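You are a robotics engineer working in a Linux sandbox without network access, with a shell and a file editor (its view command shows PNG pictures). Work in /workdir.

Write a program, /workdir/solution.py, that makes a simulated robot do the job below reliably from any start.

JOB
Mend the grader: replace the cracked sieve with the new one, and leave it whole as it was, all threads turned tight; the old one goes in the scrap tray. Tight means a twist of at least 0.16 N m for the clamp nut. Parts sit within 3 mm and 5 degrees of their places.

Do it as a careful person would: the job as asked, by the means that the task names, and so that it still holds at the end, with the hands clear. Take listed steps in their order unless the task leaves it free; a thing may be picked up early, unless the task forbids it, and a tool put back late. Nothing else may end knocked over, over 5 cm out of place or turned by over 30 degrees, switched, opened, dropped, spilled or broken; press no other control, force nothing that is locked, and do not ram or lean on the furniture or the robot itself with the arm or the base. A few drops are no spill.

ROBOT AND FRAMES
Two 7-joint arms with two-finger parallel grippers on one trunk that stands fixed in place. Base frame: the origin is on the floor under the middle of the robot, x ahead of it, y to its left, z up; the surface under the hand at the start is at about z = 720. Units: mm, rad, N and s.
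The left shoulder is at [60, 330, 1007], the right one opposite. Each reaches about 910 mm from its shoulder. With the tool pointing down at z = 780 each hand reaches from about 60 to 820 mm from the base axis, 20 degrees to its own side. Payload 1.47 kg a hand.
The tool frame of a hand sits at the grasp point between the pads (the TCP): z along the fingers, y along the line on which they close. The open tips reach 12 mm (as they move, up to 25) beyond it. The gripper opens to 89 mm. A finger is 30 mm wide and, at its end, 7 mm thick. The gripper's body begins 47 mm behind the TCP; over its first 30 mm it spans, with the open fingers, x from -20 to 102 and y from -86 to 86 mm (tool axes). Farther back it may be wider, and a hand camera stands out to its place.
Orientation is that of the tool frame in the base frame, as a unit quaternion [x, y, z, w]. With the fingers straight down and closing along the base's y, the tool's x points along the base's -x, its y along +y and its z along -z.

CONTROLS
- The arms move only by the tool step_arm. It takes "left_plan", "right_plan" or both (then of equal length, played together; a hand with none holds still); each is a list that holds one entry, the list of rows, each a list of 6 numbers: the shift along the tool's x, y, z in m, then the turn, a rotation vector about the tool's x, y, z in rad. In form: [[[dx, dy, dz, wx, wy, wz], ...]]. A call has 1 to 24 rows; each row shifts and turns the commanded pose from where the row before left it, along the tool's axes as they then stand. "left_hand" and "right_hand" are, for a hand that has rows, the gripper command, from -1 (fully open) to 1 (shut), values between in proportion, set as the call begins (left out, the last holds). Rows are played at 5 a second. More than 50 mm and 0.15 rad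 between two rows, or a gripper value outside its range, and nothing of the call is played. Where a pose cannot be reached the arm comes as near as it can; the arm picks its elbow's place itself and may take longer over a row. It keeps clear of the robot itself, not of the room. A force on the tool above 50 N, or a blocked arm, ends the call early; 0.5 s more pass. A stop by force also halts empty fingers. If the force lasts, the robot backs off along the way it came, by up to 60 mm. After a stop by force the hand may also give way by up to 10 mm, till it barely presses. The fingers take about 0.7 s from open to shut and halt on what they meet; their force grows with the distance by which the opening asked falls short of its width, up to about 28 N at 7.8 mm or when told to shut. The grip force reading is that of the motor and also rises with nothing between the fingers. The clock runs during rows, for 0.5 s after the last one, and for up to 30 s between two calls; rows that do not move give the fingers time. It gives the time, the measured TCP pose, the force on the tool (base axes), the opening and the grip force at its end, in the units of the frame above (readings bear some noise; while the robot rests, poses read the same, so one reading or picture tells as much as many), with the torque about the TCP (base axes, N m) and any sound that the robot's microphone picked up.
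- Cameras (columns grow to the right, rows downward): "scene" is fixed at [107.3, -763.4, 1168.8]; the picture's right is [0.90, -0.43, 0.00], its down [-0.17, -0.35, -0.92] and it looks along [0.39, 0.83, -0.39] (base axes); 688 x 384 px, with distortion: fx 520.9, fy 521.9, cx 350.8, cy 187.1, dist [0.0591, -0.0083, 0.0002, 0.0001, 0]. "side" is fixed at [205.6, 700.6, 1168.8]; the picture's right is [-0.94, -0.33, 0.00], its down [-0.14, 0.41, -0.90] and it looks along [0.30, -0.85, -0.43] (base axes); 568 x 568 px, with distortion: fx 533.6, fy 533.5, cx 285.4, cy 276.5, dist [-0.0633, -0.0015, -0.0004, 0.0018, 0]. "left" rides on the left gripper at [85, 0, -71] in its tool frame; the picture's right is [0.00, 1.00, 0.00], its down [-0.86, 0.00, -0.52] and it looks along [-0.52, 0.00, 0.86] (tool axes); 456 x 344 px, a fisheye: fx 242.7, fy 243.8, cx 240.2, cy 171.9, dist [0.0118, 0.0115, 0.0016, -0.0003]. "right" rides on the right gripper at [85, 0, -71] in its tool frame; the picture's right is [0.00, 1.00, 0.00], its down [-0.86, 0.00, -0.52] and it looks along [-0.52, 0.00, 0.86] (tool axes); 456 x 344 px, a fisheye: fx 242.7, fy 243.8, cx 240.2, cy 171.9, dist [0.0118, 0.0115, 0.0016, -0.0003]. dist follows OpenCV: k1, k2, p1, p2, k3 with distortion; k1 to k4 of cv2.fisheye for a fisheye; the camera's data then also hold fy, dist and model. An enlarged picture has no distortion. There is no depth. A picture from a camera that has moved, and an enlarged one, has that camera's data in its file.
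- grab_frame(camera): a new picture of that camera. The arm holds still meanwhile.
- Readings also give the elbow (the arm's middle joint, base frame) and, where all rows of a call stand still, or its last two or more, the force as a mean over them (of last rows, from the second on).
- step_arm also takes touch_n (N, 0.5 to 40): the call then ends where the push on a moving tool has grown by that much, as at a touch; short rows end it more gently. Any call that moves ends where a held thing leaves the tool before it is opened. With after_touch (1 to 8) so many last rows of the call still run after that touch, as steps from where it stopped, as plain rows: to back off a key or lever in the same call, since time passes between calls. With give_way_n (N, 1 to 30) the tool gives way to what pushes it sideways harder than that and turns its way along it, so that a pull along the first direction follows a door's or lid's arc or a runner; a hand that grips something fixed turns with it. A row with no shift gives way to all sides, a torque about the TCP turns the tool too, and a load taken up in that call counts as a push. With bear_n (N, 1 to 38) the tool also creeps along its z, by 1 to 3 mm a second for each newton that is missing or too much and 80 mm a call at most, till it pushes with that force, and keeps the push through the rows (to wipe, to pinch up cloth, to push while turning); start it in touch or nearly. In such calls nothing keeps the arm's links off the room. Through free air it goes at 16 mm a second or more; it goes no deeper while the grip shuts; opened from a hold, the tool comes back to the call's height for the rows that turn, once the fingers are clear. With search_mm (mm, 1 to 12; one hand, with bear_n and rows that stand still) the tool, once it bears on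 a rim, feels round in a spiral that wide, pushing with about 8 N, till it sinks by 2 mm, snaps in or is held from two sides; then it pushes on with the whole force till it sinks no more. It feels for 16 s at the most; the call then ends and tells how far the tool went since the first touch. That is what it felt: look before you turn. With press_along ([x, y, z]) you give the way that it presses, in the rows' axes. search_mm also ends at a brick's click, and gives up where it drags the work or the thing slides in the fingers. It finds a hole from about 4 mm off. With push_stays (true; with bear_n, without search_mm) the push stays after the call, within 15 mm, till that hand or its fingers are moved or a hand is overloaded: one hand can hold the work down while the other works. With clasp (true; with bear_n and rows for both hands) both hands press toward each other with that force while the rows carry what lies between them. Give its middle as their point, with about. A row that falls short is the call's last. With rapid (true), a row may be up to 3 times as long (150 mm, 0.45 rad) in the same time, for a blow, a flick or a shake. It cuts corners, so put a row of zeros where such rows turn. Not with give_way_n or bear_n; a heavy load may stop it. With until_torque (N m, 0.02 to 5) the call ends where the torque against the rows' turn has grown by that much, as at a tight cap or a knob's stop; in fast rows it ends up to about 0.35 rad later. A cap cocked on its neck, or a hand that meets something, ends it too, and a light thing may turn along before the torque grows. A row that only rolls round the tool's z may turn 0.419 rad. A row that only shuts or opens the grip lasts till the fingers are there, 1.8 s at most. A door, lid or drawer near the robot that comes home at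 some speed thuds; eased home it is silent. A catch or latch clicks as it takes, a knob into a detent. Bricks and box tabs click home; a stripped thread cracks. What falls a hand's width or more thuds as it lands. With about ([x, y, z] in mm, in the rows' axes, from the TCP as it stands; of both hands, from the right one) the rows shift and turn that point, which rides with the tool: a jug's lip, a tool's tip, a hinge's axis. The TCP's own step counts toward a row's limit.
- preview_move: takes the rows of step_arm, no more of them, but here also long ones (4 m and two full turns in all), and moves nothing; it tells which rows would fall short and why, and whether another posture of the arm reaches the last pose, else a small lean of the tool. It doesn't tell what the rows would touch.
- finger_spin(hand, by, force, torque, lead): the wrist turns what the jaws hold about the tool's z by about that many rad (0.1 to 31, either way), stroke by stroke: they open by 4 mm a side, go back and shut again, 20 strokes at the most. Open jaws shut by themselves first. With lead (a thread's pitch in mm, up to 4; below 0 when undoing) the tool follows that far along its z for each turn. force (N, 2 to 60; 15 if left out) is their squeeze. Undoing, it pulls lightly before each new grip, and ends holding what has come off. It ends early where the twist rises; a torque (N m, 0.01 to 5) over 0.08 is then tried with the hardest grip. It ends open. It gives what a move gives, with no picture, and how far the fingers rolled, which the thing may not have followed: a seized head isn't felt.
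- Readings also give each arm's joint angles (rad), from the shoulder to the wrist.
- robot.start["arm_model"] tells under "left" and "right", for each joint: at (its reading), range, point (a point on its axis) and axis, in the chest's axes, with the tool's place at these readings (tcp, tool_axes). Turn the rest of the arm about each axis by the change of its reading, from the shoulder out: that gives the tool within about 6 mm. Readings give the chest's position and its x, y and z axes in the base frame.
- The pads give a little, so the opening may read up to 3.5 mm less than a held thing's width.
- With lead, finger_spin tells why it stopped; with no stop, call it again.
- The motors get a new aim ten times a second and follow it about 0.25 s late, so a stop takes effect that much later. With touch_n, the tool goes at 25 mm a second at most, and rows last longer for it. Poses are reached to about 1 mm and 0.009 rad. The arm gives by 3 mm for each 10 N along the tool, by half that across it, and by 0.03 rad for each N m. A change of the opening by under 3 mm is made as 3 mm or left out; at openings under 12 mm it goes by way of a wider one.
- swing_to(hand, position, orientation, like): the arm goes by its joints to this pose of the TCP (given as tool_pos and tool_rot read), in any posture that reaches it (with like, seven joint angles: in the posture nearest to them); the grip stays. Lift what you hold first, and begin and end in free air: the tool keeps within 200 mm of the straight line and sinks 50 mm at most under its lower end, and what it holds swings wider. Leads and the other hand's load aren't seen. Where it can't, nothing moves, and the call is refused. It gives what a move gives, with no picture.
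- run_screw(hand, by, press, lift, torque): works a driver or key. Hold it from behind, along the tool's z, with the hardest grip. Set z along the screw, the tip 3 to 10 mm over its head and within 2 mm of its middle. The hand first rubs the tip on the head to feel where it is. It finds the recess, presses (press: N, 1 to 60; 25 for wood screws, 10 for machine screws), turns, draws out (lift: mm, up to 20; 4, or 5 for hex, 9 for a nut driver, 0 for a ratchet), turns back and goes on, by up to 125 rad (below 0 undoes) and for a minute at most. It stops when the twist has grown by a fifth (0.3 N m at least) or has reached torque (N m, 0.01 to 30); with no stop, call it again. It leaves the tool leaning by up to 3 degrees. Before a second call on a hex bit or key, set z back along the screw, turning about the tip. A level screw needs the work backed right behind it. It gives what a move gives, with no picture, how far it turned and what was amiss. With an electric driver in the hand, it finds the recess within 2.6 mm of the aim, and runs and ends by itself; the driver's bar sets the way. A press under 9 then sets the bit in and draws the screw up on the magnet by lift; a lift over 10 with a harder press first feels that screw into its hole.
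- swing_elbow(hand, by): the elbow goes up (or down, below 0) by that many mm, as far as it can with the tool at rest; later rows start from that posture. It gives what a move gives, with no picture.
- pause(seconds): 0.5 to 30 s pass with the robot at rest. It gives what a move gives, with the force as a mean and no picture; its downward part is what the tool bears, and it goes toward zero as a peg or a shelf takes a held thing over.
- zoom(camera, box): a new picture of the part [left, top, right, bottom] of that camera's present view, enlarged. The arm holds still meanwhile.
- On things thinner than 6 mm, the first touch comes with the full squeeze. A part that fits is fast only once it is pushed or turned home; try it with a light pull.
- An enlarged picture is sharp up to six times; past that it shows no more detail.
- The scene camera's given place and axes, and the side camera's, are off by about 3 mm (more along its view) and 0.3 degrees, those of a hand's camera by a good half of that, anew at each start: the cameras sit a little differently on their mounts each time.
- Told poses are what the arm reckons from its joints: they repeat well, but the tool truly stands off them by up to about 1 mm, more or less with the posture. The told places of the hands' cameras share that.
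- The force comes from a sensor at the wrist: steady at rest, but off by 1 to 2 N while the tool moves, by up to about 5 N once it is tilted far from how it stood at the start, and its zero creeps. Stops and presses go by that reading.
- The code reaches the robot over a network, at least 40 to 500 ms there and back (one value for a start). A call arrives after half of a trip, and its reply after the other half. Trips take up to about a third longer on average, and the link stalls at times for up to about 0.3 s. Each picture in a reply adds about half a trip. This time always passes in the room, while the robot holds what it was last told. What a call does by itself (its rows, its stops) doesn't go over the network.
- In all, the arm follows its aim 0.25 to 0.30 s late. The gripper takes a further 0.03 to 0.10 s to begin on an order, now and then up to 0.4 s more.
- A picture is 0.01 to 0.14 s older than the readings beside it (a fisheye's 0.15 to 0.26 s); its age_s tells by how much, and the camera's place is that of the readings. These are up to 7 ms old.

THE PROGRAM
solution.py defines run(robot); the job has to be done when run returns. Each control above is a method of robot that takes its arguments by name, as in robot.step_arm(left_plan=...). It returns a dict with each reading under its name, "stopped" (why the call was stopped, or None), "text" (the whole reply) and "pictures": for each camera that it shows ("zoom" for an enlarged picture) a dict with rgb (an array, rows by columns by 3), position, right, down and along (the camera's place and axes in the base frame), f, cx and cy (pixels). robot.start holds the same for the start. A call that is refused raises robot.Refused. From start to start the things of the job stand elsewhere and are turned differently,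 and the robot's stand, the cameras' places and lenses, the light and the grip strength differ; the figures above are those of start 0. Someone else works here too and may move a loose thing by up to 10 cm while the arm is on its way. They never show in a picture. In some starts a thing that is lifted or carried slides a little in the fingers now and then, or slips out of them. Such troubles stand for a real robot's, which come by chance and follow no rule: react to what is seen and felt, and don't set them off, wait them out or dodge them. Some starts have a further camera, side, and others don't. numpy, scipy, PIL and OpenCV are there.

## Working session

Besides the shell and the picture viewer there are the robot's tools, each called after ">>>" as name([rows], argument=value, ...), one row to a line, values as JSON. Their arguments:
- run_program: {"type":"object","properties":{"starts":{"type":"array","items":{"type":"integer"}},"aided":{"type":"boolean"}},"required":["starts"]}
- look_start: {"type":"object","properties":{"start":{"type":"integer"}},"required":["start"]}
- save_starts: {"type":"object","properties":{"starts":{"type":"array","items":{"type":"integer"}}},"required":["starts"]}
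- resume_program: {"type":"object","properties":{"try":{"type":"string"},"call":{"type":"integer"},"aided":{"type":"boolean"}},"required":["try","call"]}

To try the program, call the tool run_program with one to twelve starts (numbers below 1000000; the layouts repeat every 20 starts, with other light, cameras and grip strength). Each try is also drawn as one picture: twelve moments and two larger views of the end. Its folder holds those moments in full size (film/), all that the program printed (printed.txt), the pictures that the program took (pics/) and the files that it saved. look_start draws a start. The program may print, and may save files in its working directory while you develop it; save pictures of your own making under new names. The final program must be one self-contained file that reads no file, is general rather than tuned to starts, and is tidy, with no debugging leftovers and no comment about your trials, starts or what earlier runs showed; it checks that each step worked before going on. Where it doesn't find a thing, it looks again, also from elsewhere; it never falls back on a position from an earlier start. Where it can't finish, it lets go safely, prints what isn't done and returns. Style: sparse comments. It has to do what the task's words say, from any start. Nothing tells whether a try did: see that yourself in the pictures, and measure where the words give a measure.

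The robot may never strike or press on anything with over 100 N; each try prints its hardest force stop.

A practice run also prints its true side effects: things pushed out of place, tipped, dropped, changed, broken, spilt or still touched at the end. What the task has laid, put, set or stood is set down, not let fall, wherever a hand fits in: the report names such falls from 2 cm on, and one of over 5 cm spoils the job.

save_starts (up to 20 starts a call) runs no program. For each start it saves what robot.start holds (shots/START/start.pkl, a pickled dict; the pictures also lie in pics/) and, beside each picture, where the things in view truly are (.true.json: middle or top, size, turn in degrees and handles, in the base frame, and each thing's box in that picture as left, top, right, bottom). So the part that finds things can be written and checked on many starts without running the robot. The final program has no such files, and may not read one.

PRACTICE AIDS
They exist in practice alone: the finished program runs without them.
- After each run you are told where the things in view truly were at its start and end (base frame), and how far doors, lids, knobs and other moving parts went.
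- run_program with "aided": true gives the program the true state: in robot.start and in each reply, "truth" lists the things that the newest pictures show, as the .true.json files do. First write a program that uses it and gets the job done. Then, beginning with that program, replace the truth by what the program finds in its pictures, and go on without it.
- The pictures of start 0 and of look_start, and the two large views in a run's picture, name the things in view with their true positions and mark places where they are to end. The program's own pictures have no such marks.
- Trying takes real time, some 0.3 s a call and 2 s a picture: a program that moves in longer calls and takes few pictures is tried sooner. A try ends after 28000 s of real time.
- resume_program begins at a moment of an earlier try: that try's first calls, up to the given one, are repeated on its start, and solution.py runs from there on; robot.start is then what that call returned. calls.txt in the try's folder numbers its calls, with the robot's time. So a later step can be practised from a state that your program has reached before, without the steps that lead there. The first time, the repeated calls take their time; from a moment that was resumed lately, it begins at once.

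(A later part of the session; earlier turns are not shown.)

```bash
cd /workdir; ls; wc -l src/*.py solution.py; cat src/d_job.py
```

```text
lib0.py
pics
runs
shots
solution.py
src
src_018
src_023
src_030
src_033
src_035
src_036
src_041
start0
tools
view
   348 src/a_vision.py
   108 src/b_find.py
   168 src/c_arm.py
   715 src/d_job.py
   130 src/z_dev.py
  1339 solution.py
  2808 total


# ---------------------------------------------------------------- the job

POST = 150
PITCH = 1.25
LEAD_IN = 4
FREE = POST - LEAD_IN
BODY = np.array([(x, y) for x in (-45, 0, 45) for y in (-88, 0, 88)] + [(x, y) for x in (80, 115) for y in (-35, 35)])
FINGERS = np.array([(x, y) for x in (-15, 0, 15) for y in (-46, 46)])


class Part:
    """seat: its foot above the table when on the post; width and depth: where the fingers take it."""

    def __init__(self, name, shape, seat=0, width=0, depth=0):
        self.name, self.shape, self.seat, self.width, self.depth = name, shape, seat, width, depth
        self.pose = self.spot = self.grip = None
        self.on_post, self.yaw, self.setbacks = False, None, 0

    def around(self, margin):
        rim = ring(self.shape.radius + margin, 0, 12)
        return np.vstack([rim, rim + self.shape.height * UP]) @ axes_of(self.pose).T + self.pose[:3]

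    def note_grip(self, hand):
        self.grip = (self.pose[:3] - hand[:3]) @ axes_of(hand), axes_of(hand).T @ axes_of(self.pose)

    def carried_to(self, hand):
        self.pose = pose_of(hand[:3] + axes_of(hand) @ self.grip[0], axes_of(hand) @ self.grip[1])
        return self.pose

    def hand_for(self, place, yaw):
        """The hand's pose, at this yaw, that holds the part level at a place."""
        axes = rot(UP * (yaw + self.turn())) @ self.grip[1].T
        hand = pose_of(place[:3] - axes @ self.grip[0], axes)
        return np.array([*hand[:5], yaw])

    def turn(self):
        return pose_of(UP, self.grip[1])[5]

    def askew(self):
        """The turn that would bring it to the yaw that it is to have on the post."""
        return wrap(self.yaw - self.pose[5], self.shape.period or 2 * np.pi)


class Job:
    def __init__(self, robot):
        self.robot = robot
        self.arms = [Arm(robot, "left"), Arm(robot, "right")]
        self.table, self.axis = 720.0, None
        self.nut = Part("clamp nut", NUT, 138.5, 40, 26.5)
        self.lid = Part("lid", LID, 110, 30, 36)
        self.red = Part("red sieve", RED, 89, 20, 31.5)
        self.old = Part("cracked sieve", YELLOW, 68, 20, 31.5)
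        self.new = Part("new sieve", YELLOW, 68, 20, 33.5)
        self.tray = Part("scrap tray", TRAY)
        self.parts = [self.nut, self.lid, self.red, self.old, self.new]
        self.steps = [(self.nut, "table"), (self.lid, "table"), (self.red, "table"), (self.old, "tray"),
                      (self.new, "post"), (self.red, "post"), (self.lid, "post"), (self.nut, "post")]
        self.places = self.room = None
        self.nut_foot = self.nut.seat

    def mend(self):
        self.survey()
        for k, arm in enumerate(self.fitters()):
            self.calibrate(arm, touch=k == 0)
        while self.steps:
            self.shift(*self.steps[0])
            self.steps.pop(0)
        self.inspect()
        for arm in self.arms:
            self.rest(arm)

    # ------------------------------------------------------------ getting about

    def rise(self, arm):
        if arm.aim[2] < self.table + POST + 42:
            arm.go(raised(arm.aim, self.table + POST + 50))

    def rest(self, arm):
        if not arm.resting:
            self.rise(arm)
            place = arm.shoulder[:2] + (270, 100 * arm.side)
            arm.go(level(place, self.table + 280, arm.yaw_at(place)))
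            if arm.crooked() > 0.3:
                arm.straighten()
            arm.resting = True

    def travel(self, arm, goal):
        """Over the post's height to a pose, with the other arm out of the way."""
        for other in self.arms:
            if other is not arm:
                self.rest(other)
        if apart(arm.aim, goal) > 20 or abs(arm.aim[5] - goal[5]) > 0.3:
            self.rise(arm)
            if goal[2] < self.table + POST + 36:
                arm.go(raised(goal, self.table + POST + 50))
        arm.go(goal)

    def fitters(self):
        """The arms that reach the grader, the nearer one last."""
        return sorted((a for a in self.arms if a.distance(self.axis) < REACH), key=lambda a: -a.distance(self.axis))

    def carrier(self, *places):
        arm = min(self.arms, key=lambda a: max(a.distance(p) for p in places))
        return arm if max(arm.distance(p) for p in places) < REACH else None

    def suits_post(self, arm, part, yaw, slack=0.0):
        """Whether the wrist, taking a part at this yaw, can give it the yaw that it is to have on the post."""
        if part.yaw is None:
            return True
        return WRIST[0] - slack < arm.wrist_for(self.axis, yaw + part.yaw - part.pose[5]) < WRIST[1] + slack

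    def free_yaw(self, arm, part, place, for_post=False):
        """A yaw for the hand at a place that keeps its body off the stack and its fingers off other things."""
        room = self.clearance(part)
        favoured = 0.9 + 0.4 * (part.setbacks % 3)

        def cells(points):
            return tuple(np.clip(np.rint((points - self.places[0, 0, :2]) / CELL).astype(int), 0, len(room) - 1).T)

        def cost(wrist):
            yaw = arm.yaw_at(place, wrist)
            body, fingers = (place[:2] + points @ (rot(UP * yaw) @ FLIP)[:2, :2].T for points in (BODY, FINGERS))
            unseen = (self.room[cells(body)] == 0) & (body[:, 0] > self.axis[0] + 40) & (apart(body, self.axis) > 100)
            total = abs(wrist - favoured) + unseen.sum() + 1000 * (for_post and not self.suits_post(arm, part, yaw))
            if apart(place, self.axis) > 20:
                total += 0.3 * np.maximum(0, 80 - apart(body, self.axis)).sum()
                if part is self.nut:
                    total += 0.5 * np.maximum(0, 1 - room[cells(fingers)]).sum()
            return total

        return arm.yaw_at(place, min(np.arange(*WRIST, 0.075), key=cost))

    # ------------------------------------------------------------ finding things

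    def overview(self, place, height=290, points=None):
        """A picture round a place from the nearer arm."""
        arm = min(self.arms, key=lambda a: a.distance(place))
        place = place - (70, 0)
        place = arm.shoulder[:2] + (place - arm.shoulder[:2]) * min(1, 600 / arm.distance(place))
        wrist = arm.wrist_for(place, 0)
        self.travel(arm, level(place, self.table + height, arm.yaw_at(place, wrist if 0.45 < wrist < 2 else 0.45)))
        return arm.look(points)

    def fixed_views(self):
        return [View(self.robot.grab_frame(camera=name)["pictures"][name])
                for name in self.robot.start["pictures"] if name not in ("left", "right")]

    def find_axis(self, views):
        for place in ((500, 0), (500, 250), (500, -250), (650, 0), None):
            axis, score = find_grader(views, self.table)
            if score > 0.6:
                return self.set_axis(axis)
            if place:
                views = [self.overview(np.array(place, float))] + self.fixed_views()
        raise Unfinished("the grader was not found")

    def set_axis(self, axis):
        self.axis = np.array(axis[:2])
        for part in self.parts:
            if part.on_post:
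                part.pose = level(self.axis, self.table + part.seat, 0 if part.pose is None else part.pose[5])

    def survey(self):
        for part in self.parts[:4]:
            part.on_post = True
        self.find_axis([arm.lens for arm in self.arms]
                       + [View(p) for name, p in self.robot.start["pictures"].items() if name not in ("left", "right")])
        views = [self.overview(self.axis + (-40, side * 170)) for side in (1, -1)]
        self.places, self.room = bare_table(views, self.axis, self.table)
        self.find(self.tray, views)
        self.find(self.new, views[::-1])

    def levels(self, part):
        """The heights that a part's foot may have on the post."""
        if part is self.nut:
            return [self.table + np.clip(self.nut_foot, part.seat - 1, FREE), self.table + FREE]
        return [self.table + part.seat]

    def spot_in(self, view, thing, near, span, least=0.7):
        """Look for a loose thing in a view. Gives its pose, or None."""
        avoid, on_post = [(self.axis, 50 + thing.shape.radius)], []
        if thing is not self.tray:
            others = [p for p in self.parts if p is not thing and p.pose is not None]
            avoid += [(p.pose, 60 if p.shape is thing.shape else 12) for p in others if not p.on_post]
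            if thing.pose is not None and all(p.seat < thing.seat for p in others if p.on_post):
                on_post = [(self.axis, 20, z) for z in self.levels(thing) if apart(near, self.axis) < span]
        options = [(near, span, self.table, avoid, self.column()), *on_post]
        pose, score = best_of(seek(view, thing.shape, *option) for option in options)
        return pose if score > least else None

    def confirm(self, thing, pose):
        """A second viewpoint tells a thing from a look-alike, and shows how a round part lies."""
        if thing.shape.form is not plain or pose[2] > self.table + 60:
            return self.spot_in(self.overview(pose[:2] + (35, 0), 215), thing, pose[:2], 15)
        view = self.overview(pose[:2] + (70, 0), 200, pose[:3] + 20 * UP + ring(115))
        pose, share = fit_fallen(view, thing.shape, seek(view, thing.shape, pose, 30, self.table)[0], self.column())
        return pose if share > 0.5 and looks_right(view, thing.shape, pose) else None

    def found_at(self, thing, pose):
        if thing.shape.form is plain and thing.pose is not None:
            pose[5] = thing.pose[5]
        thing.pose, thing.on_post = pose, pose[2] > self.table + 60
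        if thing.on_post and apart(pose, self.axis) > 5:
            self.set_axis(pose)

    def find(self, thing, views=()):
        """Find a loose thing: in the given views, round its last place, then all over the table."""
        for view in views:
            pose = self.spot_in(view, thing, self.axis, 450)
            if pose is not None:
                return self.found_at(thing, pose)
        last = self.axis if thing.pose is None else thing.pose[:2]
        for offset, span in (((0, 0), 130), ((60, 0), 190), ((-40, 150), 450), ((-40, -150), 450),
                             ((100, 150), 450), ((100, -150), 450), ((0, 320), 450), ((0, -320), 450)):
            pose = self.spot_in(self.overview(last + offset, 240 if span < 200 else 290), thing, last, span, 0.3)
            if pose is not None and (pose := self.confirm(thing, pose)) is not None:
                return self.found_at(thing, pose)
        raise Unfinished(f"the {thing.name} was not found")

    def plan_spots(self):
        """Places for the parts that have yet to come off, the largest first."""
        waiting = [part for part in (self.lid, self.red, self.nut) if (part, "table") in self.steps]
        for part in waiting:
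            part.spot = None
        for part in waiting:
            part.spot = self.free_spot(part, self.fitters())

    def clearance(self, part):
        """How far each place on the table is from anything but this part."""
        room = np.minimum(self.room, apart(self.places, self.axis) - 74)
        for other in self.parts + [self.tray]:
            for place in (other.spot, None if other.on_post else other.pose):
                if other is not part and place is not None:
                    room = np.minimum(room, apart(self.places, place) - min(other.shape.radius, 90) - 4)
        return room

    def free_spot(self, part, arms, every=False):
        """A bare place on the table that one of the arms reaches, or every one of them."""
        room = self.clearance(part)
        need = max(part.shape.radius, 45)
        distances = [arm.distance(self.places) for arm in arms]
        distance = np.max(distances, 0) if every else np.min(distances, 0)
        worth = (np.minimum(room, need + 16) - 0.03 * apart(self.places, self.axis)
                 - 0.1 * np.clip(self.places[..., 0] - self.axis[0], 0, 120) - 0.2 * np.maximum(0, distance - 590))
        worth[(room < need - 2) | (distance > REACH - 10)] = -np.inf
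        if not np.isfinite(worth.max()):
            raise Unfinished(f"there is no room to set the {part.name} down")
        return self.places.reshape(-1, 3)[worth.argmax(), :2]

    # ------------------------------------------------------------ measuring

    def column(self):
        return [(COLUMN, level(self.axis, self.table))]

    def base_points(self):
        return level(self.axis, self.table)[:3] + ring(80, 0, 24)

    def sight_post(self, view, blockers=()):
        """Bring the post's place up to date by the base plate."""
        def attempt(place):
            start = level(place, self.table)
            return fit(view, BASE, start, [5, 5, 0, 0, 0, 0], [(COLUMN, start), *blockers], (5, 2.5, 1.5))

        pose, share = attempt(self.axis)
        if share <= 0.5:
            starts = self.axis + np.vstack([ring(7, 0, 6), ring(14, 0, 12)])[:, :2]
            pose, share = attempt(best_of(map(attempt, starts))[0])
        if share > 0.5:
            self.set_axis(pose)
        return share > 0.5

    def calibrate(self, arm, touch):
        """Views from all round the stack give its axis and the camera's true mount; a touch gives the table."""
        for _ in range(3):
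            views = []
            for wrist in (4.9, 2.8, 0.9):
                self.travel(arm, level(self.axis, self.table + POST + 45, arm.yaw_at(self.axis, wrist)))
                views.append(arm.look(np.vstack([self.base_points(), self.lid.around(12)])))
            found = [seek(view, NUT, self.axis, 30, self.nut.pose[2]) for view in views]
            self.set_axis(np.median([f[0] for f in found], 0))
            self.nut.pose[5] = best_of(found)[0][5]
            fix, poses, share = self.fit_stack(views, 3 if touch else 0.1)
            if share > 0.45:
                break
            self.find_axis([self.overview(self.axis)] + self.fixed_views())
        else:
            raise Unfinished("the grader could not be measured")
        self.table = poses[0][2]
        self.set_axis(poses[0])
        if touch:
            top = self.nut.pose[2] + 20 + fingertip(0)
            arm.go(level(self.axis, top + 8, arm.aim[5]))
            arm.set_opening(0)
            if not arm.feel(top - 6, 1.0, 2) and abs(arm.pose()[2] - top) < 5:
                self.table += arm.pose()[2] - top
            arm.go(raised(arm.aim, top + 15))
            arm.set_opening(89)
            self.set_axis(self.axis)
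            fix, poses, share = self.fit_stack(views, 0.1)
            self.set_axis(poses[0])
        arm.fix = fix

    def fit_stack(self, views, rise):
        nut = [(NUT, self.nut.pose)]
        return fit_mount(views, [(BASE, level(self.axis, self.table), 0.05, self.column()),
< truncated lines 332-416 >
...f.take(arm, part, False)
        self.park(arm, part)

    def approach(self, part, yaw):
        """The hand's pose for taking a part, and how far back from there it hovers."""
        if part.on_post:
            z = max(part.seat + part.depth, POST - PALM + 0.6)
            return level(self.axis, self.table + z, yaw), max(POST + 38, part.pose[2] - self.table + 65) - z
        lean = part.pose[3:5] if lean_of(part.pose) > 0.04 else (0, 0)
        return backed(np.array([*part.pose[:3], *lean, yaw]), part.depth), 65 - part.depth

    def take(self, arm, part, for_post):
        opening = part.width + 28
        if arm.crooked() > 0.9:
            self.rest(arm)
        for _ in range(5):
            yaw = self.free_yaw(arm, part, part.pose, for_post)
            self.travel(arm, backed(*self.approach(part, yaw)))
            if abs(arm.read("opening") - opening) > 4:
                arm.set_opening(opening)
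            if self.sight(arm, part) < 6 and (not for_post or self.suits_post(arm, part, yaw, 0.1)):
                break
        else:
            raise Lost(f"the {part.name} would not keep its place")
        if part.on_post and part.yaw is None and part is not self.nut:
            part.yaw = part.pose[5]
            if part is self.old:
                # The sieves stand in line, but lifting the red one may have turned this one a little.
                self.new.yaw = part.yaw + wrap((self.red.yaw or part.yaw) - part.yaw, RED.period)
        hand, gap = self.approach(part, yaw)
        arm.go(backed(hand, gap))
        if not (arm.creep(backed(hand, 7), 5, 4) and arm.creep(hand)):
            if arm.aim[2] > hand[2] + 4.5:
                raise Lost(f"the fingers met something above the {part.name}")
            arm.go(backed(arm.aim, 0.8))
        if self.sight(arm, part) > 3:
            raise Lost(f"the {part.name} has moved")
        arm.tare()
        if not -4 < arm.set_opening(0) - part.width < 3:
            arm.set_opening(opening)
            raise Lost(f"the fingers did not get the {part.name}")
        part.note_grip(arm.pose())
        arm.held = part
        if part.on_post:
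            if part is self.nut:
                self.unscrew(arm)
            self.draw_off(arm, part)
        elif lean_of(hand):
            arm.go(backed(arm.aim, 25))
        part.on_post = False

    def draw_off(self, arm, part):
        start = arm.aim[2]
        self.lift(arm, part, start + 18, 1.5)
        if part is not self.nut and self.comes_along(arm, part):
            raise Lost(f"a sieve clings to the {part.name}")
        self.lift(arm, part, start + POST - part.seat + 8, 5)

    def lift(self, arm, part, z, first_stride):
        """Up the post. After a jolt it goes on slowly, unless the grader hangs on the part."""
        for stride in (first_stride, 1.5, 1.5):
            if arm.feel(z, stride, 5.5):
                return
            if arm.weigh() > 2.8:
                break
        raise Lost(f"the {part.name} sticks on the post")

    def comes_along(self, arm, part):
        """Whether the sieve under a lifted part has left its seat, so that the next one shows in its place."""
        view = arm.look(part.around(12))
        facing = np.arctan2(*(view.eye[:2] - self.axis)[::-1])
        wall = level(self.axis, self.table)[:3] + ring(56, part.seat - 4.5, 72, facing - 0.35)[:9]
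        seen, band = np.median(view.sample(view.log, wall), 0), (part.seat - 47) // 21
        return tint(seen, BANDS[band - 1]) > max(0.2, tint(seen, BANDS[band]))

    def release(self, arm, part, pose):
        """Let go of a part that should now rest at a pose, draw back and see where it is."""
        arm.held, part.pose, part.spot = None, pose, None
        arm.set_opening(part.width + 20)
        arm.go(raised(arm.aim, max(arm.aim[2] + 35, self.table + POST + 40 if part.on_post else 0)))
        self.sight(arm, part)

    def set_down(self, arm, part, place, floor, slack):
        """Lower a part till it stands at the floor's height and let go. False if it meets something else."""
        hand = part.hand_for(level(place, floor), arm.aim[5])
        arm.go(raised(hand, arm.aim[2]))
        touched = not (arm.feel(hand[2] + slack + 6, 5, 4) and arm.feel(hand[2] - 8))
        if touched and abs(arm.aim[2] - hand[2]) < slack:
            self.release(arm, part, level(place, floor, part.carried_to(arm.pose())[5]))
            return True
        arm.go(raised(arm.aim, hand[2] + 50))
        return False

    def park(self, arm, part):
        for attempt in range(5):
            if part.spot is None or arm.distance(part.spot) > REACH:
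                part.spot = self.free_spot(part, [arm])
            spot = part.spot
            self.travel(arm, part.hand_for(level(spot, self.table + 45), self.free_yaw(arm, part, spot)))
            _, clear = self.sight_held(arm, part)
            if self.set_down(arm, part, spot, self.table, 4 if clear and attempt < 2 else 14):
                return
            self.room = np.minimum(self.room, np.maximum(0, apart(self.places, spot) - 20))
            part.spot = None
        raise Unfinished(f"the {part.name} could not be set down")

    def scrap(self, arm, part):
        tray = self.tray
        for _ in range(4):
            self.travel(arm, part.hand_for(level(tray.pose, self.table + 175), self.free_yaw(arm, part, tray.pose)))
            held = [(part.shape, part.carried_to(arm.pose()))]
            pose, score = seek(arm.look(), TRAY, tray.pose, 130, self.table, blockers=held)
            if score < 0.6 or arm.distance(pose) > REACH:
                break
            tray.pose = pose
            self.travel(arm, part.hand_for(level(pose, self.table + 50), self.free_yaw(arm, part, pose)))
            view, clear = self.sight_held(arm, part, [tray.around(5)])
            pose, share = fit(view, TRAY, pose, [5, 5, 0, 0, 0, 0.1], [(part.shape, part.pose)], (7, 3, 1.5))
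            if share > 0.4:
                tray.pose = pose
                if self.set_down(arm, part, pose, self.table + 4, 4 if clear else 14):
                    return
        self.park(arm, part)
        self.find(tray)

    def mount(self, arm, part):
        """Thread a held part on the post and seat it. False if it has to be done over."""
        if not self.thread_on(arm, part):
            self.park(arm, part)
            return False
        part.on_post = True
        home = level(self.axis, self.table + part.seat)
        if part is self.nut:
            tight = self.screw_on(arm)
            self.release(arm, part, home)
            return tight
        self.seat(arm, part)
        for _ in range(2 if part.shape.holes else 0):
            self.sight_held(arm, part)
            if not 0.025 < abs(part.askew()) < 0.3:
                break
            arm.go(arm.aim + level((0, 0), 8, part.askew()))
            self.seat(arm, part)
        home[5] = part.carried_to(arm.pose())[5]
        self.release(arm, part, home)
        return abs(part.pose[2] - home[2]) < 2.5 and abs(part.askew()) < 0.08

    def thread_on(self, arm, part):
        """Bring the post's tip into the bore of a held part."""
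        entry = LEAD_IN - 1.5 if part is self.nut else 9
        for attempt in range(4):
            wrist = 0.9 if part.yaw is None else arm.wrist_for(self.axis, part.yaw - part.turn())
            if not self.line_up(arm, part, wrist):
                return False
            hand = part.hand_for(level(self.axis, self.table + POST), arm.aim[5])
            arm.go(raised(hand, hand[2] + 4))
            arm.tare()
            arm.feel(hand[2] - entry - 4)
            if attempt and arm.aim[2] > hand[2] - entry:
                arm.step([[0] * 6] * 3, bear_n=5, search_mm=3)
                arm.aim = arm.pose()
            if arm.aim[2] < hand[2] - entry:
                return True
            arm.go(raised(arm.aim, hand[2] + 12))
        return False

    def line_up(self, arm, part, wrist):
        """Hover over the post till one picture shows both the part and the base as expected."""
        for _ in range(5):
            if arm.distance(self.axis) > REACH + 15:
                return False
            yaw = arm.yaw_at(self.axis, wrist)
            hand = part.hand_for(level(self.axis, self.table + POST + 14), yaw)
            self.travel(arm, hand)
            view, clear = self.sight_held(arm, part, [self.base_points()])
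            if not clear or lean_of(pose_of(UP, part.grip[1])) > 0.15:
                return False
            if not self.sight_post(view, [(part.shape, part.pose)]):
                self.find_axis([arm.look()] + self.fixed_views())
                continue
            if part.yaw is not None:
                yaw += wrap(part.yaw - part.turn() - yaw, part.shape.period or 2 * np.pi)
                wrist += arm.side * (yaw - arm.yaw_at(self.axis, wrist))
                if not WRIST[0] - 0.25 < wrist < WRIST[1] + 0.25:
                    return False
            better = part.hand_for(level(self.axis, self.table + POST + 14), yaw)
            if np.linalg.norm(better[:3] - hand[:3]) < 2.5 and np.linalg.norm(better[3:] - hand[3:]) < 0.04:
                if abs(better[5] - hand[5]) > 0.01:
                    arm.go(better)
                return True
        return False

    def seat(self, arm, part):
        """Down the post till the part rests or the palm nears the post's tip, yielding sideways where it catches."""
        hand = part.hand_for(level(self.axis, self.table + part.seat), arm.aim[5])
        lowest = max(hand[2] - 3, self.table + POST - PALM + 1)
        for nudge in np.tile(ring(0.7, 0, 4)[:, :2], (2, 1)):
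            near = arm.aim[2] < hand[2] + 12 or arm.feel(hand[2] + 10, 5, 4)
            if near and (arm.feel(lowest) or arm.aim[2] < hand[2] + 2.5):
                return
            push = (arm.read("wrist_force") - arm.idle)[:2]
            shift = 0.3 * push + 0.5 * unit(push) if np.linalg.norm(push) > 0.9 else nudge
            arm.follow([arm.aim + level(np.clip(shift, -2, 2), 2)] * 2)
        raise Lost(f"the {part.name} does not go down the post")

    # ------------------------------------------------------------ the thread

    def regrip(self, arm, roll):
        """Open, roll the wrist to this angle and take the nut again."""
        arm.held = None
        arm.set_opening(self.nut.width + 14)
        arm.twist(-arm.side * (roll - arm.roll()))
        arm.aim[2] = arm.pose()[2]
        arm.go(level(self.axis, self.table + np.clip(self.nut_foot, self.nut.seat, FREE) + self.nut.depth, arm.aim[5]))
        arm.tare()
        if not -4 < arm.set_opening(0) - self.nut.width < 3:
            raise Lost("the fingers did not get the clamp nut")
        arm.held = self.nut

    def press(self, arm, depth):
        """Bearing down keeps the grader from turning on the table."""
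        arm.follow([raised(arm.aim, arm.aim[2] - depth)] * 2)

    def wind(self, arm, angle, *pace, **options):
        """Turn the nut, keeping count of its height on the thread."""
        self.nut_foot -= arm.twist(angle, *pace, **options) * PITCH / (2 * np.pi)

    def unscrew(self, arm):
        """Long strokes stop short of the thread's end, because a freed nut can jam if it is turned on."""
        def to_go():
            return (FREE - self.nut_foot) * 2 * np.pi / PITCH - 0.45

        self.nut_foot = FREE if self.nut.pose[2] > self.table + FREE - 0.5 else max(self.nut_foot, self.nut.seat - 1)
        for stroke in range(20):
            if to_go() < 0.2:
                break
            self.regrip(arm, -2.45 * arm.side)
            angle = min(to_go(), 4.8)
            if stroke == 0 and angle > 1:
                self.press(arm, 5)
                self.wind(arm, -0.9, 0, 0.1)
                self.press(arm, -5)
                angle -= 0.9
            self.wind(arm, -angle, PITCH, until_torque=0.2)
        if not any(self.lifts_off(arm) for _ in range(12)):
            raise Unfinished("the clamp nut does not come off")

    def lifts_off(self, arm):
        """A short turn and a light pull. If the thread still holds, the hand feels the grader's weight."""
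        self.regrip(arm, -2.0 - 0.45 * arm.side)
        self.wind(arm, -0.9, PITCH, 0.1, until_torque=0.15)
        self.nut.pose = level(self.axis, self.table + FREE)
        self.nut.note_grip(arm.pose())
        self.press(arm, -4)
        if arm.weigh() < 2.5:
            return True
        self.press(arm, 4)
        return False

    def screw_on(self, arm):
        """Run the nut down and tighten it. False if it does not come to bear on the lid."""
        self.nut_foot = FREE
        for _ in range(14):
            self.regrip(arm, 2.45 * arm.side)
            self.wind(arm, 4.8, PITCH / 2, 0.3, until_torque=0.1)
            if arm.reply["stopped"] and self.nut_foot < self.nut.seat + 2.5:
                break
        else:
            return False
        self.nut_foot = self.nut.seat - 0.5
        for _ in range(3):
            self.tighten(arm, 1.1, 0.3)
            self.tighten(arm, 0.25, 0.4)
            if self.tighten(arm, 0.3, 0.25):
                return True
        raise Unfinished("the clamp nut does not hold the twist")

    def tighten(self, arm, angle, torque):
        """A slow stroke. True if the nut took the torque."""
        self.regrip(arm, 0.6 * arm.side)
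        self.press(arm, 7)
        arm.twist(angle, stride=0.05, until_torque=torque)
        return bool(arm.reply["stopped"])

    # ------------------------------------------------------------ ending

    def inspect(self):
        """The cracked sieve has to be in the tray still."""
        self.steps = [(self.old, "tray")]
        view = self.overview(self.tray.pose[:2])
        for thing in (self.tray, self.old):
            pose = self.spot_in(view, thing, thing.pose[:2], 30)
            if pose is None:
                self.find(thing)
            else:
                self.found_at(thing, pose)
        self.shift(*self.steps[0])
        self.steps = []

    def let_go(self):
        """Set down whatever is held, on the post if it is there, and draw the hands up."""
        for arm in self.arms:
            part = arm.held
            if part and arm.read("opening") > part.width - 8 and not part.on_post:
                with suppress(Unfinished, Lost):
                    self.park(arm, part)
            if arm.held:
                arm.held = None
                if arm.read("opening") > part.width - 8:
                    arm.feel(self.table + part.depth - 8, 3, 3)
                arm.set_opening(part.width + 20)
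            self.rise(arm)


def run(robot):
    job = Job(robot)
    try:
        job.mend()
        print("The grader is mended.")
    except (Unfinished, Lost, robot.Refused) as why:
        print(f"Stopped: {why}.")
        print("Not done: " + ", ".join(f"{part.name} to the {goal}" for part, goal in job.steps))
        with suppress(Unfinished, Lost, robot.Refused):
            job.let_go()
```

```bash
cd /workdir; sed -n 328,420p src/d_job.py; cat src/c_arm.py
```

```text
        if part.shape.holes:
            yaw, match = hole_yaw(view, part.shape, pose)
            pose[5] = yaw if match > 0.4 else pose[5]
        part.pose = pose
        return apart(pose, before)

    def sight_held(self, arm, part, also=()):
        """Measure how a part sits in the fingers. Gives the view, and whether that was clear."""
        hand = arm.pose()
        guess = part.carried_to(hand)
        view = arm.look(np.vstack([part.around(8), *also]))
        if part is self.nut:
            pose, share = fit_nut(view, [guess, raised(guess, guess[2] - 6)], [2, 2, 2, 0.02, 0.02, 0.2])
        else:
            pose, share = best_fit(view, part.shape, guess, [3, 3, 3, 0.06, 0.06, 0])
        if share > 0.4:
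            if part.shape.holes:
                yaw, match = hole_yaw(view, part.shape, pose)
                pose[5] = yaw if match > 0.4 else pose[5]
            part.pose = pose
            part.note_grip(hand)
        return view, share > 0.4

    # ------------------------------------------------------------ handling

    def shift(self, part, goal):
        """Bring a part to the table, the tray or the post, finding it again whenever it gets away."""
        astray = False
        for _ in range(12):
            try:
                if astray:
                    self.let_go()
                    self.find(part)
                    astray = False
                if goal == "table" and not part.on_post or goal == "tray" and self.in_tray(part):
                    return
                if goal == "table":
                    self.plan_spots()
                arm = self.carrier(part.pose, {"table": part.spot, "tray": self.tray.pose, "post": self.axis}[goal])
                if arm is None:
                    self.hand_over(part)
                    continue
                self.take(arm, part, goal == "post")
                if goal == "table":
                    self.park(arm, part)
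                elif goal == "tray":
                    self.scrap(arm, part)
                elif self.mount(arm, part):
                    return
            except Lost as why:
                print(f"Looking again: {why}.")
                part.setbacks += 1
                astray = True
        raise Unfinished(f"the {part.name} could not be brought to the {goal}")

    def in_tray(self, part):
        offset = (part.pose - self.tray.pose)[:3] @ axes_of(self.tray.pose)
        return np.abs(offset[:2]).max() < 25 and offset[2] < 9 and lean_of(part.pose) < 0.1

    def hand_over(self, part):
        arm = self.carrier(part.pose)
        if arm is None:
            raise Unfinished(f"the {part.name} is out of reach")
        part.spot = self.free_spot(part, self.arms, every=True)
        self.take(arm, part, False)
        self.park(arm, part)

    def approach(self, part, yaw):
        """The hand's pose for taking a part, and how far back from there it hovers."""
        if part.on_post:
            z = max(part.seat + part.depth, POST - PALM + 0.6)
            return level(self.axis, self.table + z, yaw), max(POST + 38, part.pose[2] - self.table + 65) - z
        lean = part.pose[3:5] if lean_of(part.pose) > 0.04 else (0, 0)
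        return backed(np.array([*part.pose[:3], *lean, yaw]), part.depth), 65 - part.depth

    def take(self, arm, part, for_post):
        opening = part.width + 28
        if arm.crooked() > 0.9:
            self.rest(arm)
        for _ in range(5):
            yaw = self.free_yaw(arm, part, part.pose, for_post)
            self.travel(arm, backed(*self.approach(part, yaw)))
            if abs(arm.read("opening") - opening) > 4:
                arm.set_opening(opening)
            if self.sight(arm, part) < 6 and (not for_post or self.suits_post(arm, part, yaw, 0.1)):
                break
        else:
            raise Lost(f"the {part.name} would not keep its place")
        if part.on_post and part.yaw is None and part is not self.nut:
            part.yaw = part.pose[5]
            if part is self.old:
                # The sieves stand in line, but lifting the red one may have turned this one a little.
                self.new.yaw = part.yaw + wrap((self.red.yaw or part.yaw) - part.yaw, RED.period)


# ---------------------------------------------------------------- arms

FLIP = np.diag([-1.0, 1.0, -1.0])
REACH = 680
PALM = 46
WRIST = (0.45, 5.4)


class Unfinished(Exception):
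    """The job can't go on."""


class Lost(Exception):
    """A part is not where it should be, on its seat or in the fingers."""


def raised(pose, z):
    return np.array([*pose[:2], z, *pose[3:]])


def backed(pose, distance):
    return pose + [*distance * axes_of(pose)[:, 2], 0, 0, 0]


class Arm:
    """One arm. Its poses are written like a part's: zero lean points the fingers straight down."""

    def __init__(self, robot, name):
        self.robot, self.name, self.side = robot, name, 1 if name == "left" else -1
        self.reply = start = robot.start
        self.shoulder = start["chest position"] + start["arm_model"][name]["point"][0] @ np.array(start["chest axes"])
        self.fix = np.zeros(6)
        self.lens = View(start["pictures"][name], tool=self.tool())
        self.mount = (self.lens.eye - self.tool()[0]) @ self.tool()[1]
        self.aim = level((0, 0), 0, self.yaw_at(self.read("tool_pos"), np.pi + self.roll()))
        self.aim = self.pose()
        self.held, self.resting, self.idle = None, False, np.zeros(3)

    def read(self, key):
        return np.array(self.reply[f"{self.name}_{key}"], float)

    def roll(self):
        return self.read("joint angles")[6]

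    def tool(self):
        return self.read("tool_pos"), Rotation.from_quat(self.read("tool_rot")).as_matrix(), self.read("opening")

    def pose(self):
        position, axes, _ = self.tool()
        pose = pose_of(position, axes @ FLIP)
        pose[5] = self.aim[5] + wrap(pose[5] - self.aim[5])
        return pose

    def bearing(self, place):
        return np.arctan2(place[1] - self.shoulder[1], place[0] - self.shoulder[0])

    def yaw_at(self, place, wrist=0.9):
        """The yaw there with the wrist this far from the end of its travel."""
        return self.bearing(place) + self.side * wrist

    def wrist_for(self, place, yaw):
        return self.side * (yaw - self.bearing(place)) % (2 * np.pi)

    def distance(self, place):
        return apart(place, self.shoulder)

    def step(self, rows, **options):
        self.reply = self.robot.step_arm(**{f"{self.name}_plan": [np.array(rows, float).tolist()]}, **options)
        self.resting = False
        return not self.reply["stopped"]

    def set_opening(self, width):
        self.step([[0] * 6], **{f"{self.name}_hand": float(np.clip(1 - width / 44.4, -1, 1))})
        return self.read("opening")

    def follow(self, poses, **options):
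        """Go through the poses, one a row. False if something stopped the arm."""
        for first in range(0, len(poses), 24):
            path = [self.aim, *poses[first:first + 24]]
            frames = [axes_of(pose) @ FLIP for pose in path]
            rows = [[*(b[:3] - a[:3]) @ axes / 1000, *rotvec(axes.T @ turned)]
                    for a, b, axes, turned in zip(path, path[1:], frames, frames[1:])]
            if not self.step(rows, **options):
                here = self.pose()
                self.aim = min(path, key=lambda pose: np.abs(pose - here) @ [1, 1, 1, 99, 99, 99])
                self.aim = raised(self.aim, here[2]) if apart(self.aim, here) < 1.5 else here
                self.aim[5] = here[5]
                self.check_hold()
                return False
            self.aim = np.array(path[-1])
        self.check_hold()
        return True

    def check_hold(self):
        if self.held and self.read("opening") < self.held.width - 8:
            self.held.carried_to(self.pose())
            raise Lost(f"the {self.held.name} has left the fingers")

    def go(self, goal):
        """A move through free air that eases in and out."""
        for _ in range(3):
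            change = goal - self.aim
            rows = max(np.linalg.norm(change[:3]) / (30 if self.held else 45), np.linalg.norm(change[3:]) / 0.14)
            n = int(rows) + 3 if rows > 0.3 else 1
            speeds = np.minimum(np.minimum(np.arange(1, n + 1), np.arange(n, 0, -1)), 2)
            shares = [*np.cumsum(speeds) / speeds.sum(), 1, 1]
            if not self.follow([self.aim + share * change for share in shares]):
                raise Lost(f"the {self.name} arm was stopped on its way")
            error = self.pose() - goal
            if np.linalg.norm(error[:3]) < 2.5 and np.linalg.norm(error[3:]) < 0.03:
                self.aim = goal + 0.4 * error
                return
            self.aim = self.pose()
        raise Lost(f"the {self.name} arm can't reach {np.round(goal[:3])}")

    def crooked(self):
        return abs(self.read("joint angles")[2])

    def straighten(self):
        """Bring the elbow back over the forearm, so that the shoulder stays clear of its limits."""
        roll = self.wrist_for(self.aim, self.aim[5]) - np.pi
        like = [-self.side * self.bearing(self.aim), -0.7, 0, 2.5, 0, 1.3, roll]
        turn = Rotation.from_matrix(axes_of(self.aim) @ FLIP).as_quat()
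        with suppress(self.robot.Refused):
            self.reply = self.robot.swing_to(hand=self.name, position=self.aim[:3].tolist(),
                                             orientation=turn.tolist(), like=[float(q) for q in like])

    def tare(self):
        self.idle = self.read("wrist_force")

    def weigh(self):
        """The downward pull on the tool since it was tared."""
        self.step([[0] * 6] * 4)
        return (self.idle - self.read("mean force"))[2]

    def creep(self, goal, stride=1.2, force=3):
        """Gently to a pose. False if it meets something first."""
        n = int(np.linalg.norm((goal - self.aim)[:3]) / stride) + 1
        return self.follow(np.linspace(self.aim, goal, n + 1)[1:], touch_n=force)

    def feel(self, z, *pace):
        return self.creep(raised(self.aim, z), *pace)

    def twist(self, angle, pitch=0.0, stride=0.4, **options):
        """Roll clockwise as seen from above, following a thread. Gives the angle turned."""
        before, roll, n = self.aim[5], self.roll(), int(abs(angle) / stride) + 1
        if self.step([[0, 0, pitch * angle / n / (2000 * np.pi), 0, 0, angle / n]] * n, **options):
            self.aim = self.aim - level((0, 0), pitch * angle / (2 * np.pi), angle)
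        else:
            self.aim[5] += self.side * (self.roll() - roll)
            self.aim = self.pose()
        return before - self.aim[5]

    def look(self, points=None):
        """The hand camera's whole view, or the part of it round these points."""
        position, axes, _ = tool = self.tool()
        if points is None:
            picture = self.robot.grab_frame(camera=self.name)["pictures"][self.name]
        else:
            uv = self.lens.project((points - position) @ axes @ self.lens.tool[1].T + self.lens.tool[0])
            size = np.array(self.lens.rgb.shape[1::-1])
            low = np.clip(uv.min(0), 0, size - 40)
            box = [*low, *np.clip(uv.max(0), low + 40, size)]
            picture = self.robot.zoom(camera=self.name, box=[int(v) for v in box])["pictures"]["zoom"]
        # The camera's place is reckoned from the tool's, so that eye and hand agree.
        return View({**picture, "position": position + axes @ self.mount}, self.fix, tool)
```

```bash
cd /workdir; cat src/b_find.py; cat tools/t4.py; ls runs | tail -15; ls runs/*3177* runs/*3177*/pics
```

```text
def grid(middle, span, step, z):
    g = np.arange(-(span // step), span // step + 1) * step
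    x, y = np.meshgrid(g + middle[0], g + middle[1], indexing="ij")
    return np.dstack([x, y, np.full(x.shape, float(z))])


def find_grader(views, table):
    """The axis that fits the four coloured bands best in all views, and how well."""
    best = np.array([560.0, 0.0])
    for span, step, heights in ((500, 10, (16.5,)), (50, 2, (9, 24))):
        places = grid(best, span, step, table).reshape(-1, 3)
        total = np.zeros(len(places))
        for view in views:
            facing = np.arctan2(*(view.eye - places)[:, 1::-1].T)
            a = facing[:, None] + np.radians([-60, -30, 0, 30, 60])
            wall = places[:, None] + 56 * np.dstack([np.cos(a), np.sin(a), 0 * a])
            bands = []
            for k, colour in enumerate(BANDS):
                seen = [view.sample(tint(view.log, colour), wall + (26 + 21 * k + h) * UP) for h in heights]
                bands.append(np.clip(np.nan_to_num(seen) / 0.25, 0, 1).mean((0, 2)))
            total += np.prod(bands, 0) ** 0.5
        best = places[total.argmax(), :2] if step > 2 else places[total > 0.97 * total.max() - 1e-9, :2].mean(0)
    return best, total.max()


def seek(view, shape, near, span, z, avoid=(), blockers=()):
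    """The best level pose at height z within span of a place, and its score (1 at best)."""
    step = 2.0 if span < 200 else 3.0
    pad = int(shape.radius / step) + 4
    area = grid(near, span + pad * step, step, z)
    places = area[pad:-pad, pad:-pad]

    def layer(height, colour):
        points = area + height * UP
        image = view.sample(tint(view.log, colour), points)
        image[view.fingers_hide(points)] = np.nan
        for other, pose in blockers:
            image[other.hides(pose, view.eye, points.reshape(-1, 3)).reshape(image.shape)] = np.nan
        return image

    def at(image, p):
        i, j = np.rint(p[:2] / step).astype(int) + pad
        return image[i:i + len(places), j:j + len(places)]

    high, low = layer(shape.high, shape.colour), layer(shape.low, shape.colour)
    allowed = apart(places, near) <= span
    for place, distance in avoid:
        allowed &= apart(places, place) > distance
    weight = 1.0
    if shape.bore:
        top = layer(shape.bore[1], "dark")
        around = np.max([at(top, p) for p in ring(10, 0, 8)], 0)
        hole = np.max([at(top, p) for p in disc(step, step)], 0)
        weight = np.clip(np.nan_to_num(hole - around) / 0.3, 0, 1)
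    best, in_sight = (level(near, z), 0.0), 0.8 if shape is NUT else 0.5
    for yaw in [0] if shape.form is plain else np.arange(0, shape.period - 1e-6, 6 / shape.radius * 1.5):
        rim = shape.rim[::3] @ rot(UP * yaw).T
        normals = np.cross(shape.tangents[:120:3] @ rot(UP * yaw).T, UP)
        total, count = np.zeros(allowed.shape), np.zeros(allowed.shape)
        for p, n in zip(rim, normals):
            inner, outer = p - 1.3 * step * n, p + 1.3 * step * n
            far = (places[..., :2] + (p - view.eye)[:2]) @ n[:2] > 0
            drop = np.where(far, at(high, inner) - at(high, outer), at(low, inner) - at(low, outer))
            total += np.clip(np.nan_to_num(drop) / shape.contrast, -0.5, 1)
            count += np.isfinite(drop)
        score = cv2.blur(total / np.maximum(count, in_sight * len(rim)), (2, 2)) * weight * allowed
        if score.max() > best[1]:
            best = (level(places.reshape(-1, 3)[score.argmax()], z, yaw), score.max())
    return best


def hole_yaw(view, shape, pose):
    """The yaw of a sieve by its holes, nearest to the pose's, and how well the pattern fits."""
    points = disc(48, 1.5) + 1.5 * UP
    axes = axes_of(pose)
    placed = points @ axes.T + pose[:3]
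    seen = view.sample(tint(view.log, shape.colour), placed)
    keep = np.isfinite(seen) & ~view.fingers_hide(placed) & ~shape.hit((view.eye - pose[:3]) @ axes, points, False)
    if keep.sum() < 300:
        return pose[5], 0.0
    turns = np.arange(-shape.period / 2, shape.period / 2, np.radians(0.5))
    solid = 1.0 - shape.pierced(points[keep], turns[:, None])
    match = unit(solid - solid.mean(1, keepdims=True)) @ unit(seen[keep] - seen[keep].mean() + 1e-9)
    return pose[5] + turns[match.argmax()], match.max()


def bare_table(views, axis, table):
    """Places round the grader, and how far each is from anything but bare table."""
    places = grid(axis, 480, CELL, table)
    bare = np.zeros(places.shape[:2], bool)
    for view in views:
        smooth = cv2.GaussianBlur(view.log, (0, 0), 1.0)
        slope = np.hypot(*np.gradient(smooth, axis=(0, 1))).max(2)
        edges, colour = view.sample(cv2.dilate(slope, np.ones((2, 2))), places), view.sample(smooth, places)
        visible = np.isfinite(edges) & ~view.fingers_hide(places)
        nearby = visible & (np.abs(apart(places, axis) - 130) < 45)
        if nearby.sum() < 500:
            continue
        shade = np.nan_to_num(colour - np.median(colour[nearby], 0))
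        calm = visible & (np.nan_to_num(edges) < 0.025) & (np.ptp(shade, axis=2) < 0.15) & (shade.mean(2) > -0.8)
        calm = cv2.morphologyEx(calm.astype(np.uint8), cv2.MORPH_OPEN, np.ones((5, 5)))
        labels = cv2.connectedComponents(calm, connectivity=4)[1]
        votes = np.bincount(labels[nearby & (calm > 0)], minlength=2)
        bare |= (labels == votes.argmax()) & (calm > 0)
    bare = cv2.morphologyEx(np.pad(bare, 2).astype(np.uint8), cv2.MORPH_CLOSE, np.ones((2, 2)))
    return places, CELL * cv2.distanceTransform(bare, cv2.DIST_L2, 5)[2:-2, 2:-2]
import sys,json,glob,os; sys.path.insert(0,'/workdir/tools')
import sol as S, numpy as np, cv2
from mont import mont
def load(path):
    d=json.load(open(path[:-4]+'.json')); d={k:np.array(v,float) if isinstance(v,list) else v for k,v in d.items()}
    d['rgb']=cv2.imread(path)[:,:,::-1].copy(); return S.View(d)
p0=S.level((586,278),720,np.radians(-119))
for f in sorted(glob.glob('/workdir/runs/035_start1084/pics/*.png')):
    v=load(f); p,s=S.fit(v,S.TRAY,p0,[5,5,0,0,0,.05],(),(6,3,1.5))
    if s>0.3: print(os.path.basename(f),np.round(p[:2],1),round(np.degrees(p[5]),1),round(s,2))
fs=sorted(glob.glob('/workdir/runs/035_start1084/film/*.png'))
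mont(fs,'/workdir/view/a.png',3,0.7)
040_start29
040_start403
040_start406
041_start3018
041_start3033
041_start3047
041_start3066
041_start3092
041_start3114
041_start3135
041_start3156
041_start3177
041_start3199
041_start3204
041_start3221
runs/041_start3177:
calls.txt
film
film.png
pics
printed.txt
solution.py

runs/041_start3177/pics:
000_left.json
000_left.png
000_right.json
000_right.png
000_scene.json
000_scene.png
000_side.json
000_side.png
005_left.json
005_left.png
010_right.json
010_right.png
014_zoom.json
014_zoom.png
017_zoom.json
017_zoom.png
019_zoom.json
019_zoom.png
029_zoom.json
029_zoom.png
035_zoom.json
035_zoom.png
107_zoom.json
107_zoom.png
114_zoom.json
114_zoom.png
117_zoom.json
117_zoom.png
122_zoom.json
122_zoom.png
125_zoom.json
125_zoom.png
130_zoom.json
130_zoom.png
137_zoom.json
137_zoom.png
140_zoom.json
140_zoom.png
145_zoom.json
145_zoom.png
148_zoom.json
148_zoom.png
154_zoom.json
154_zoom.png
161_zoom.json
161_zoom.png
```

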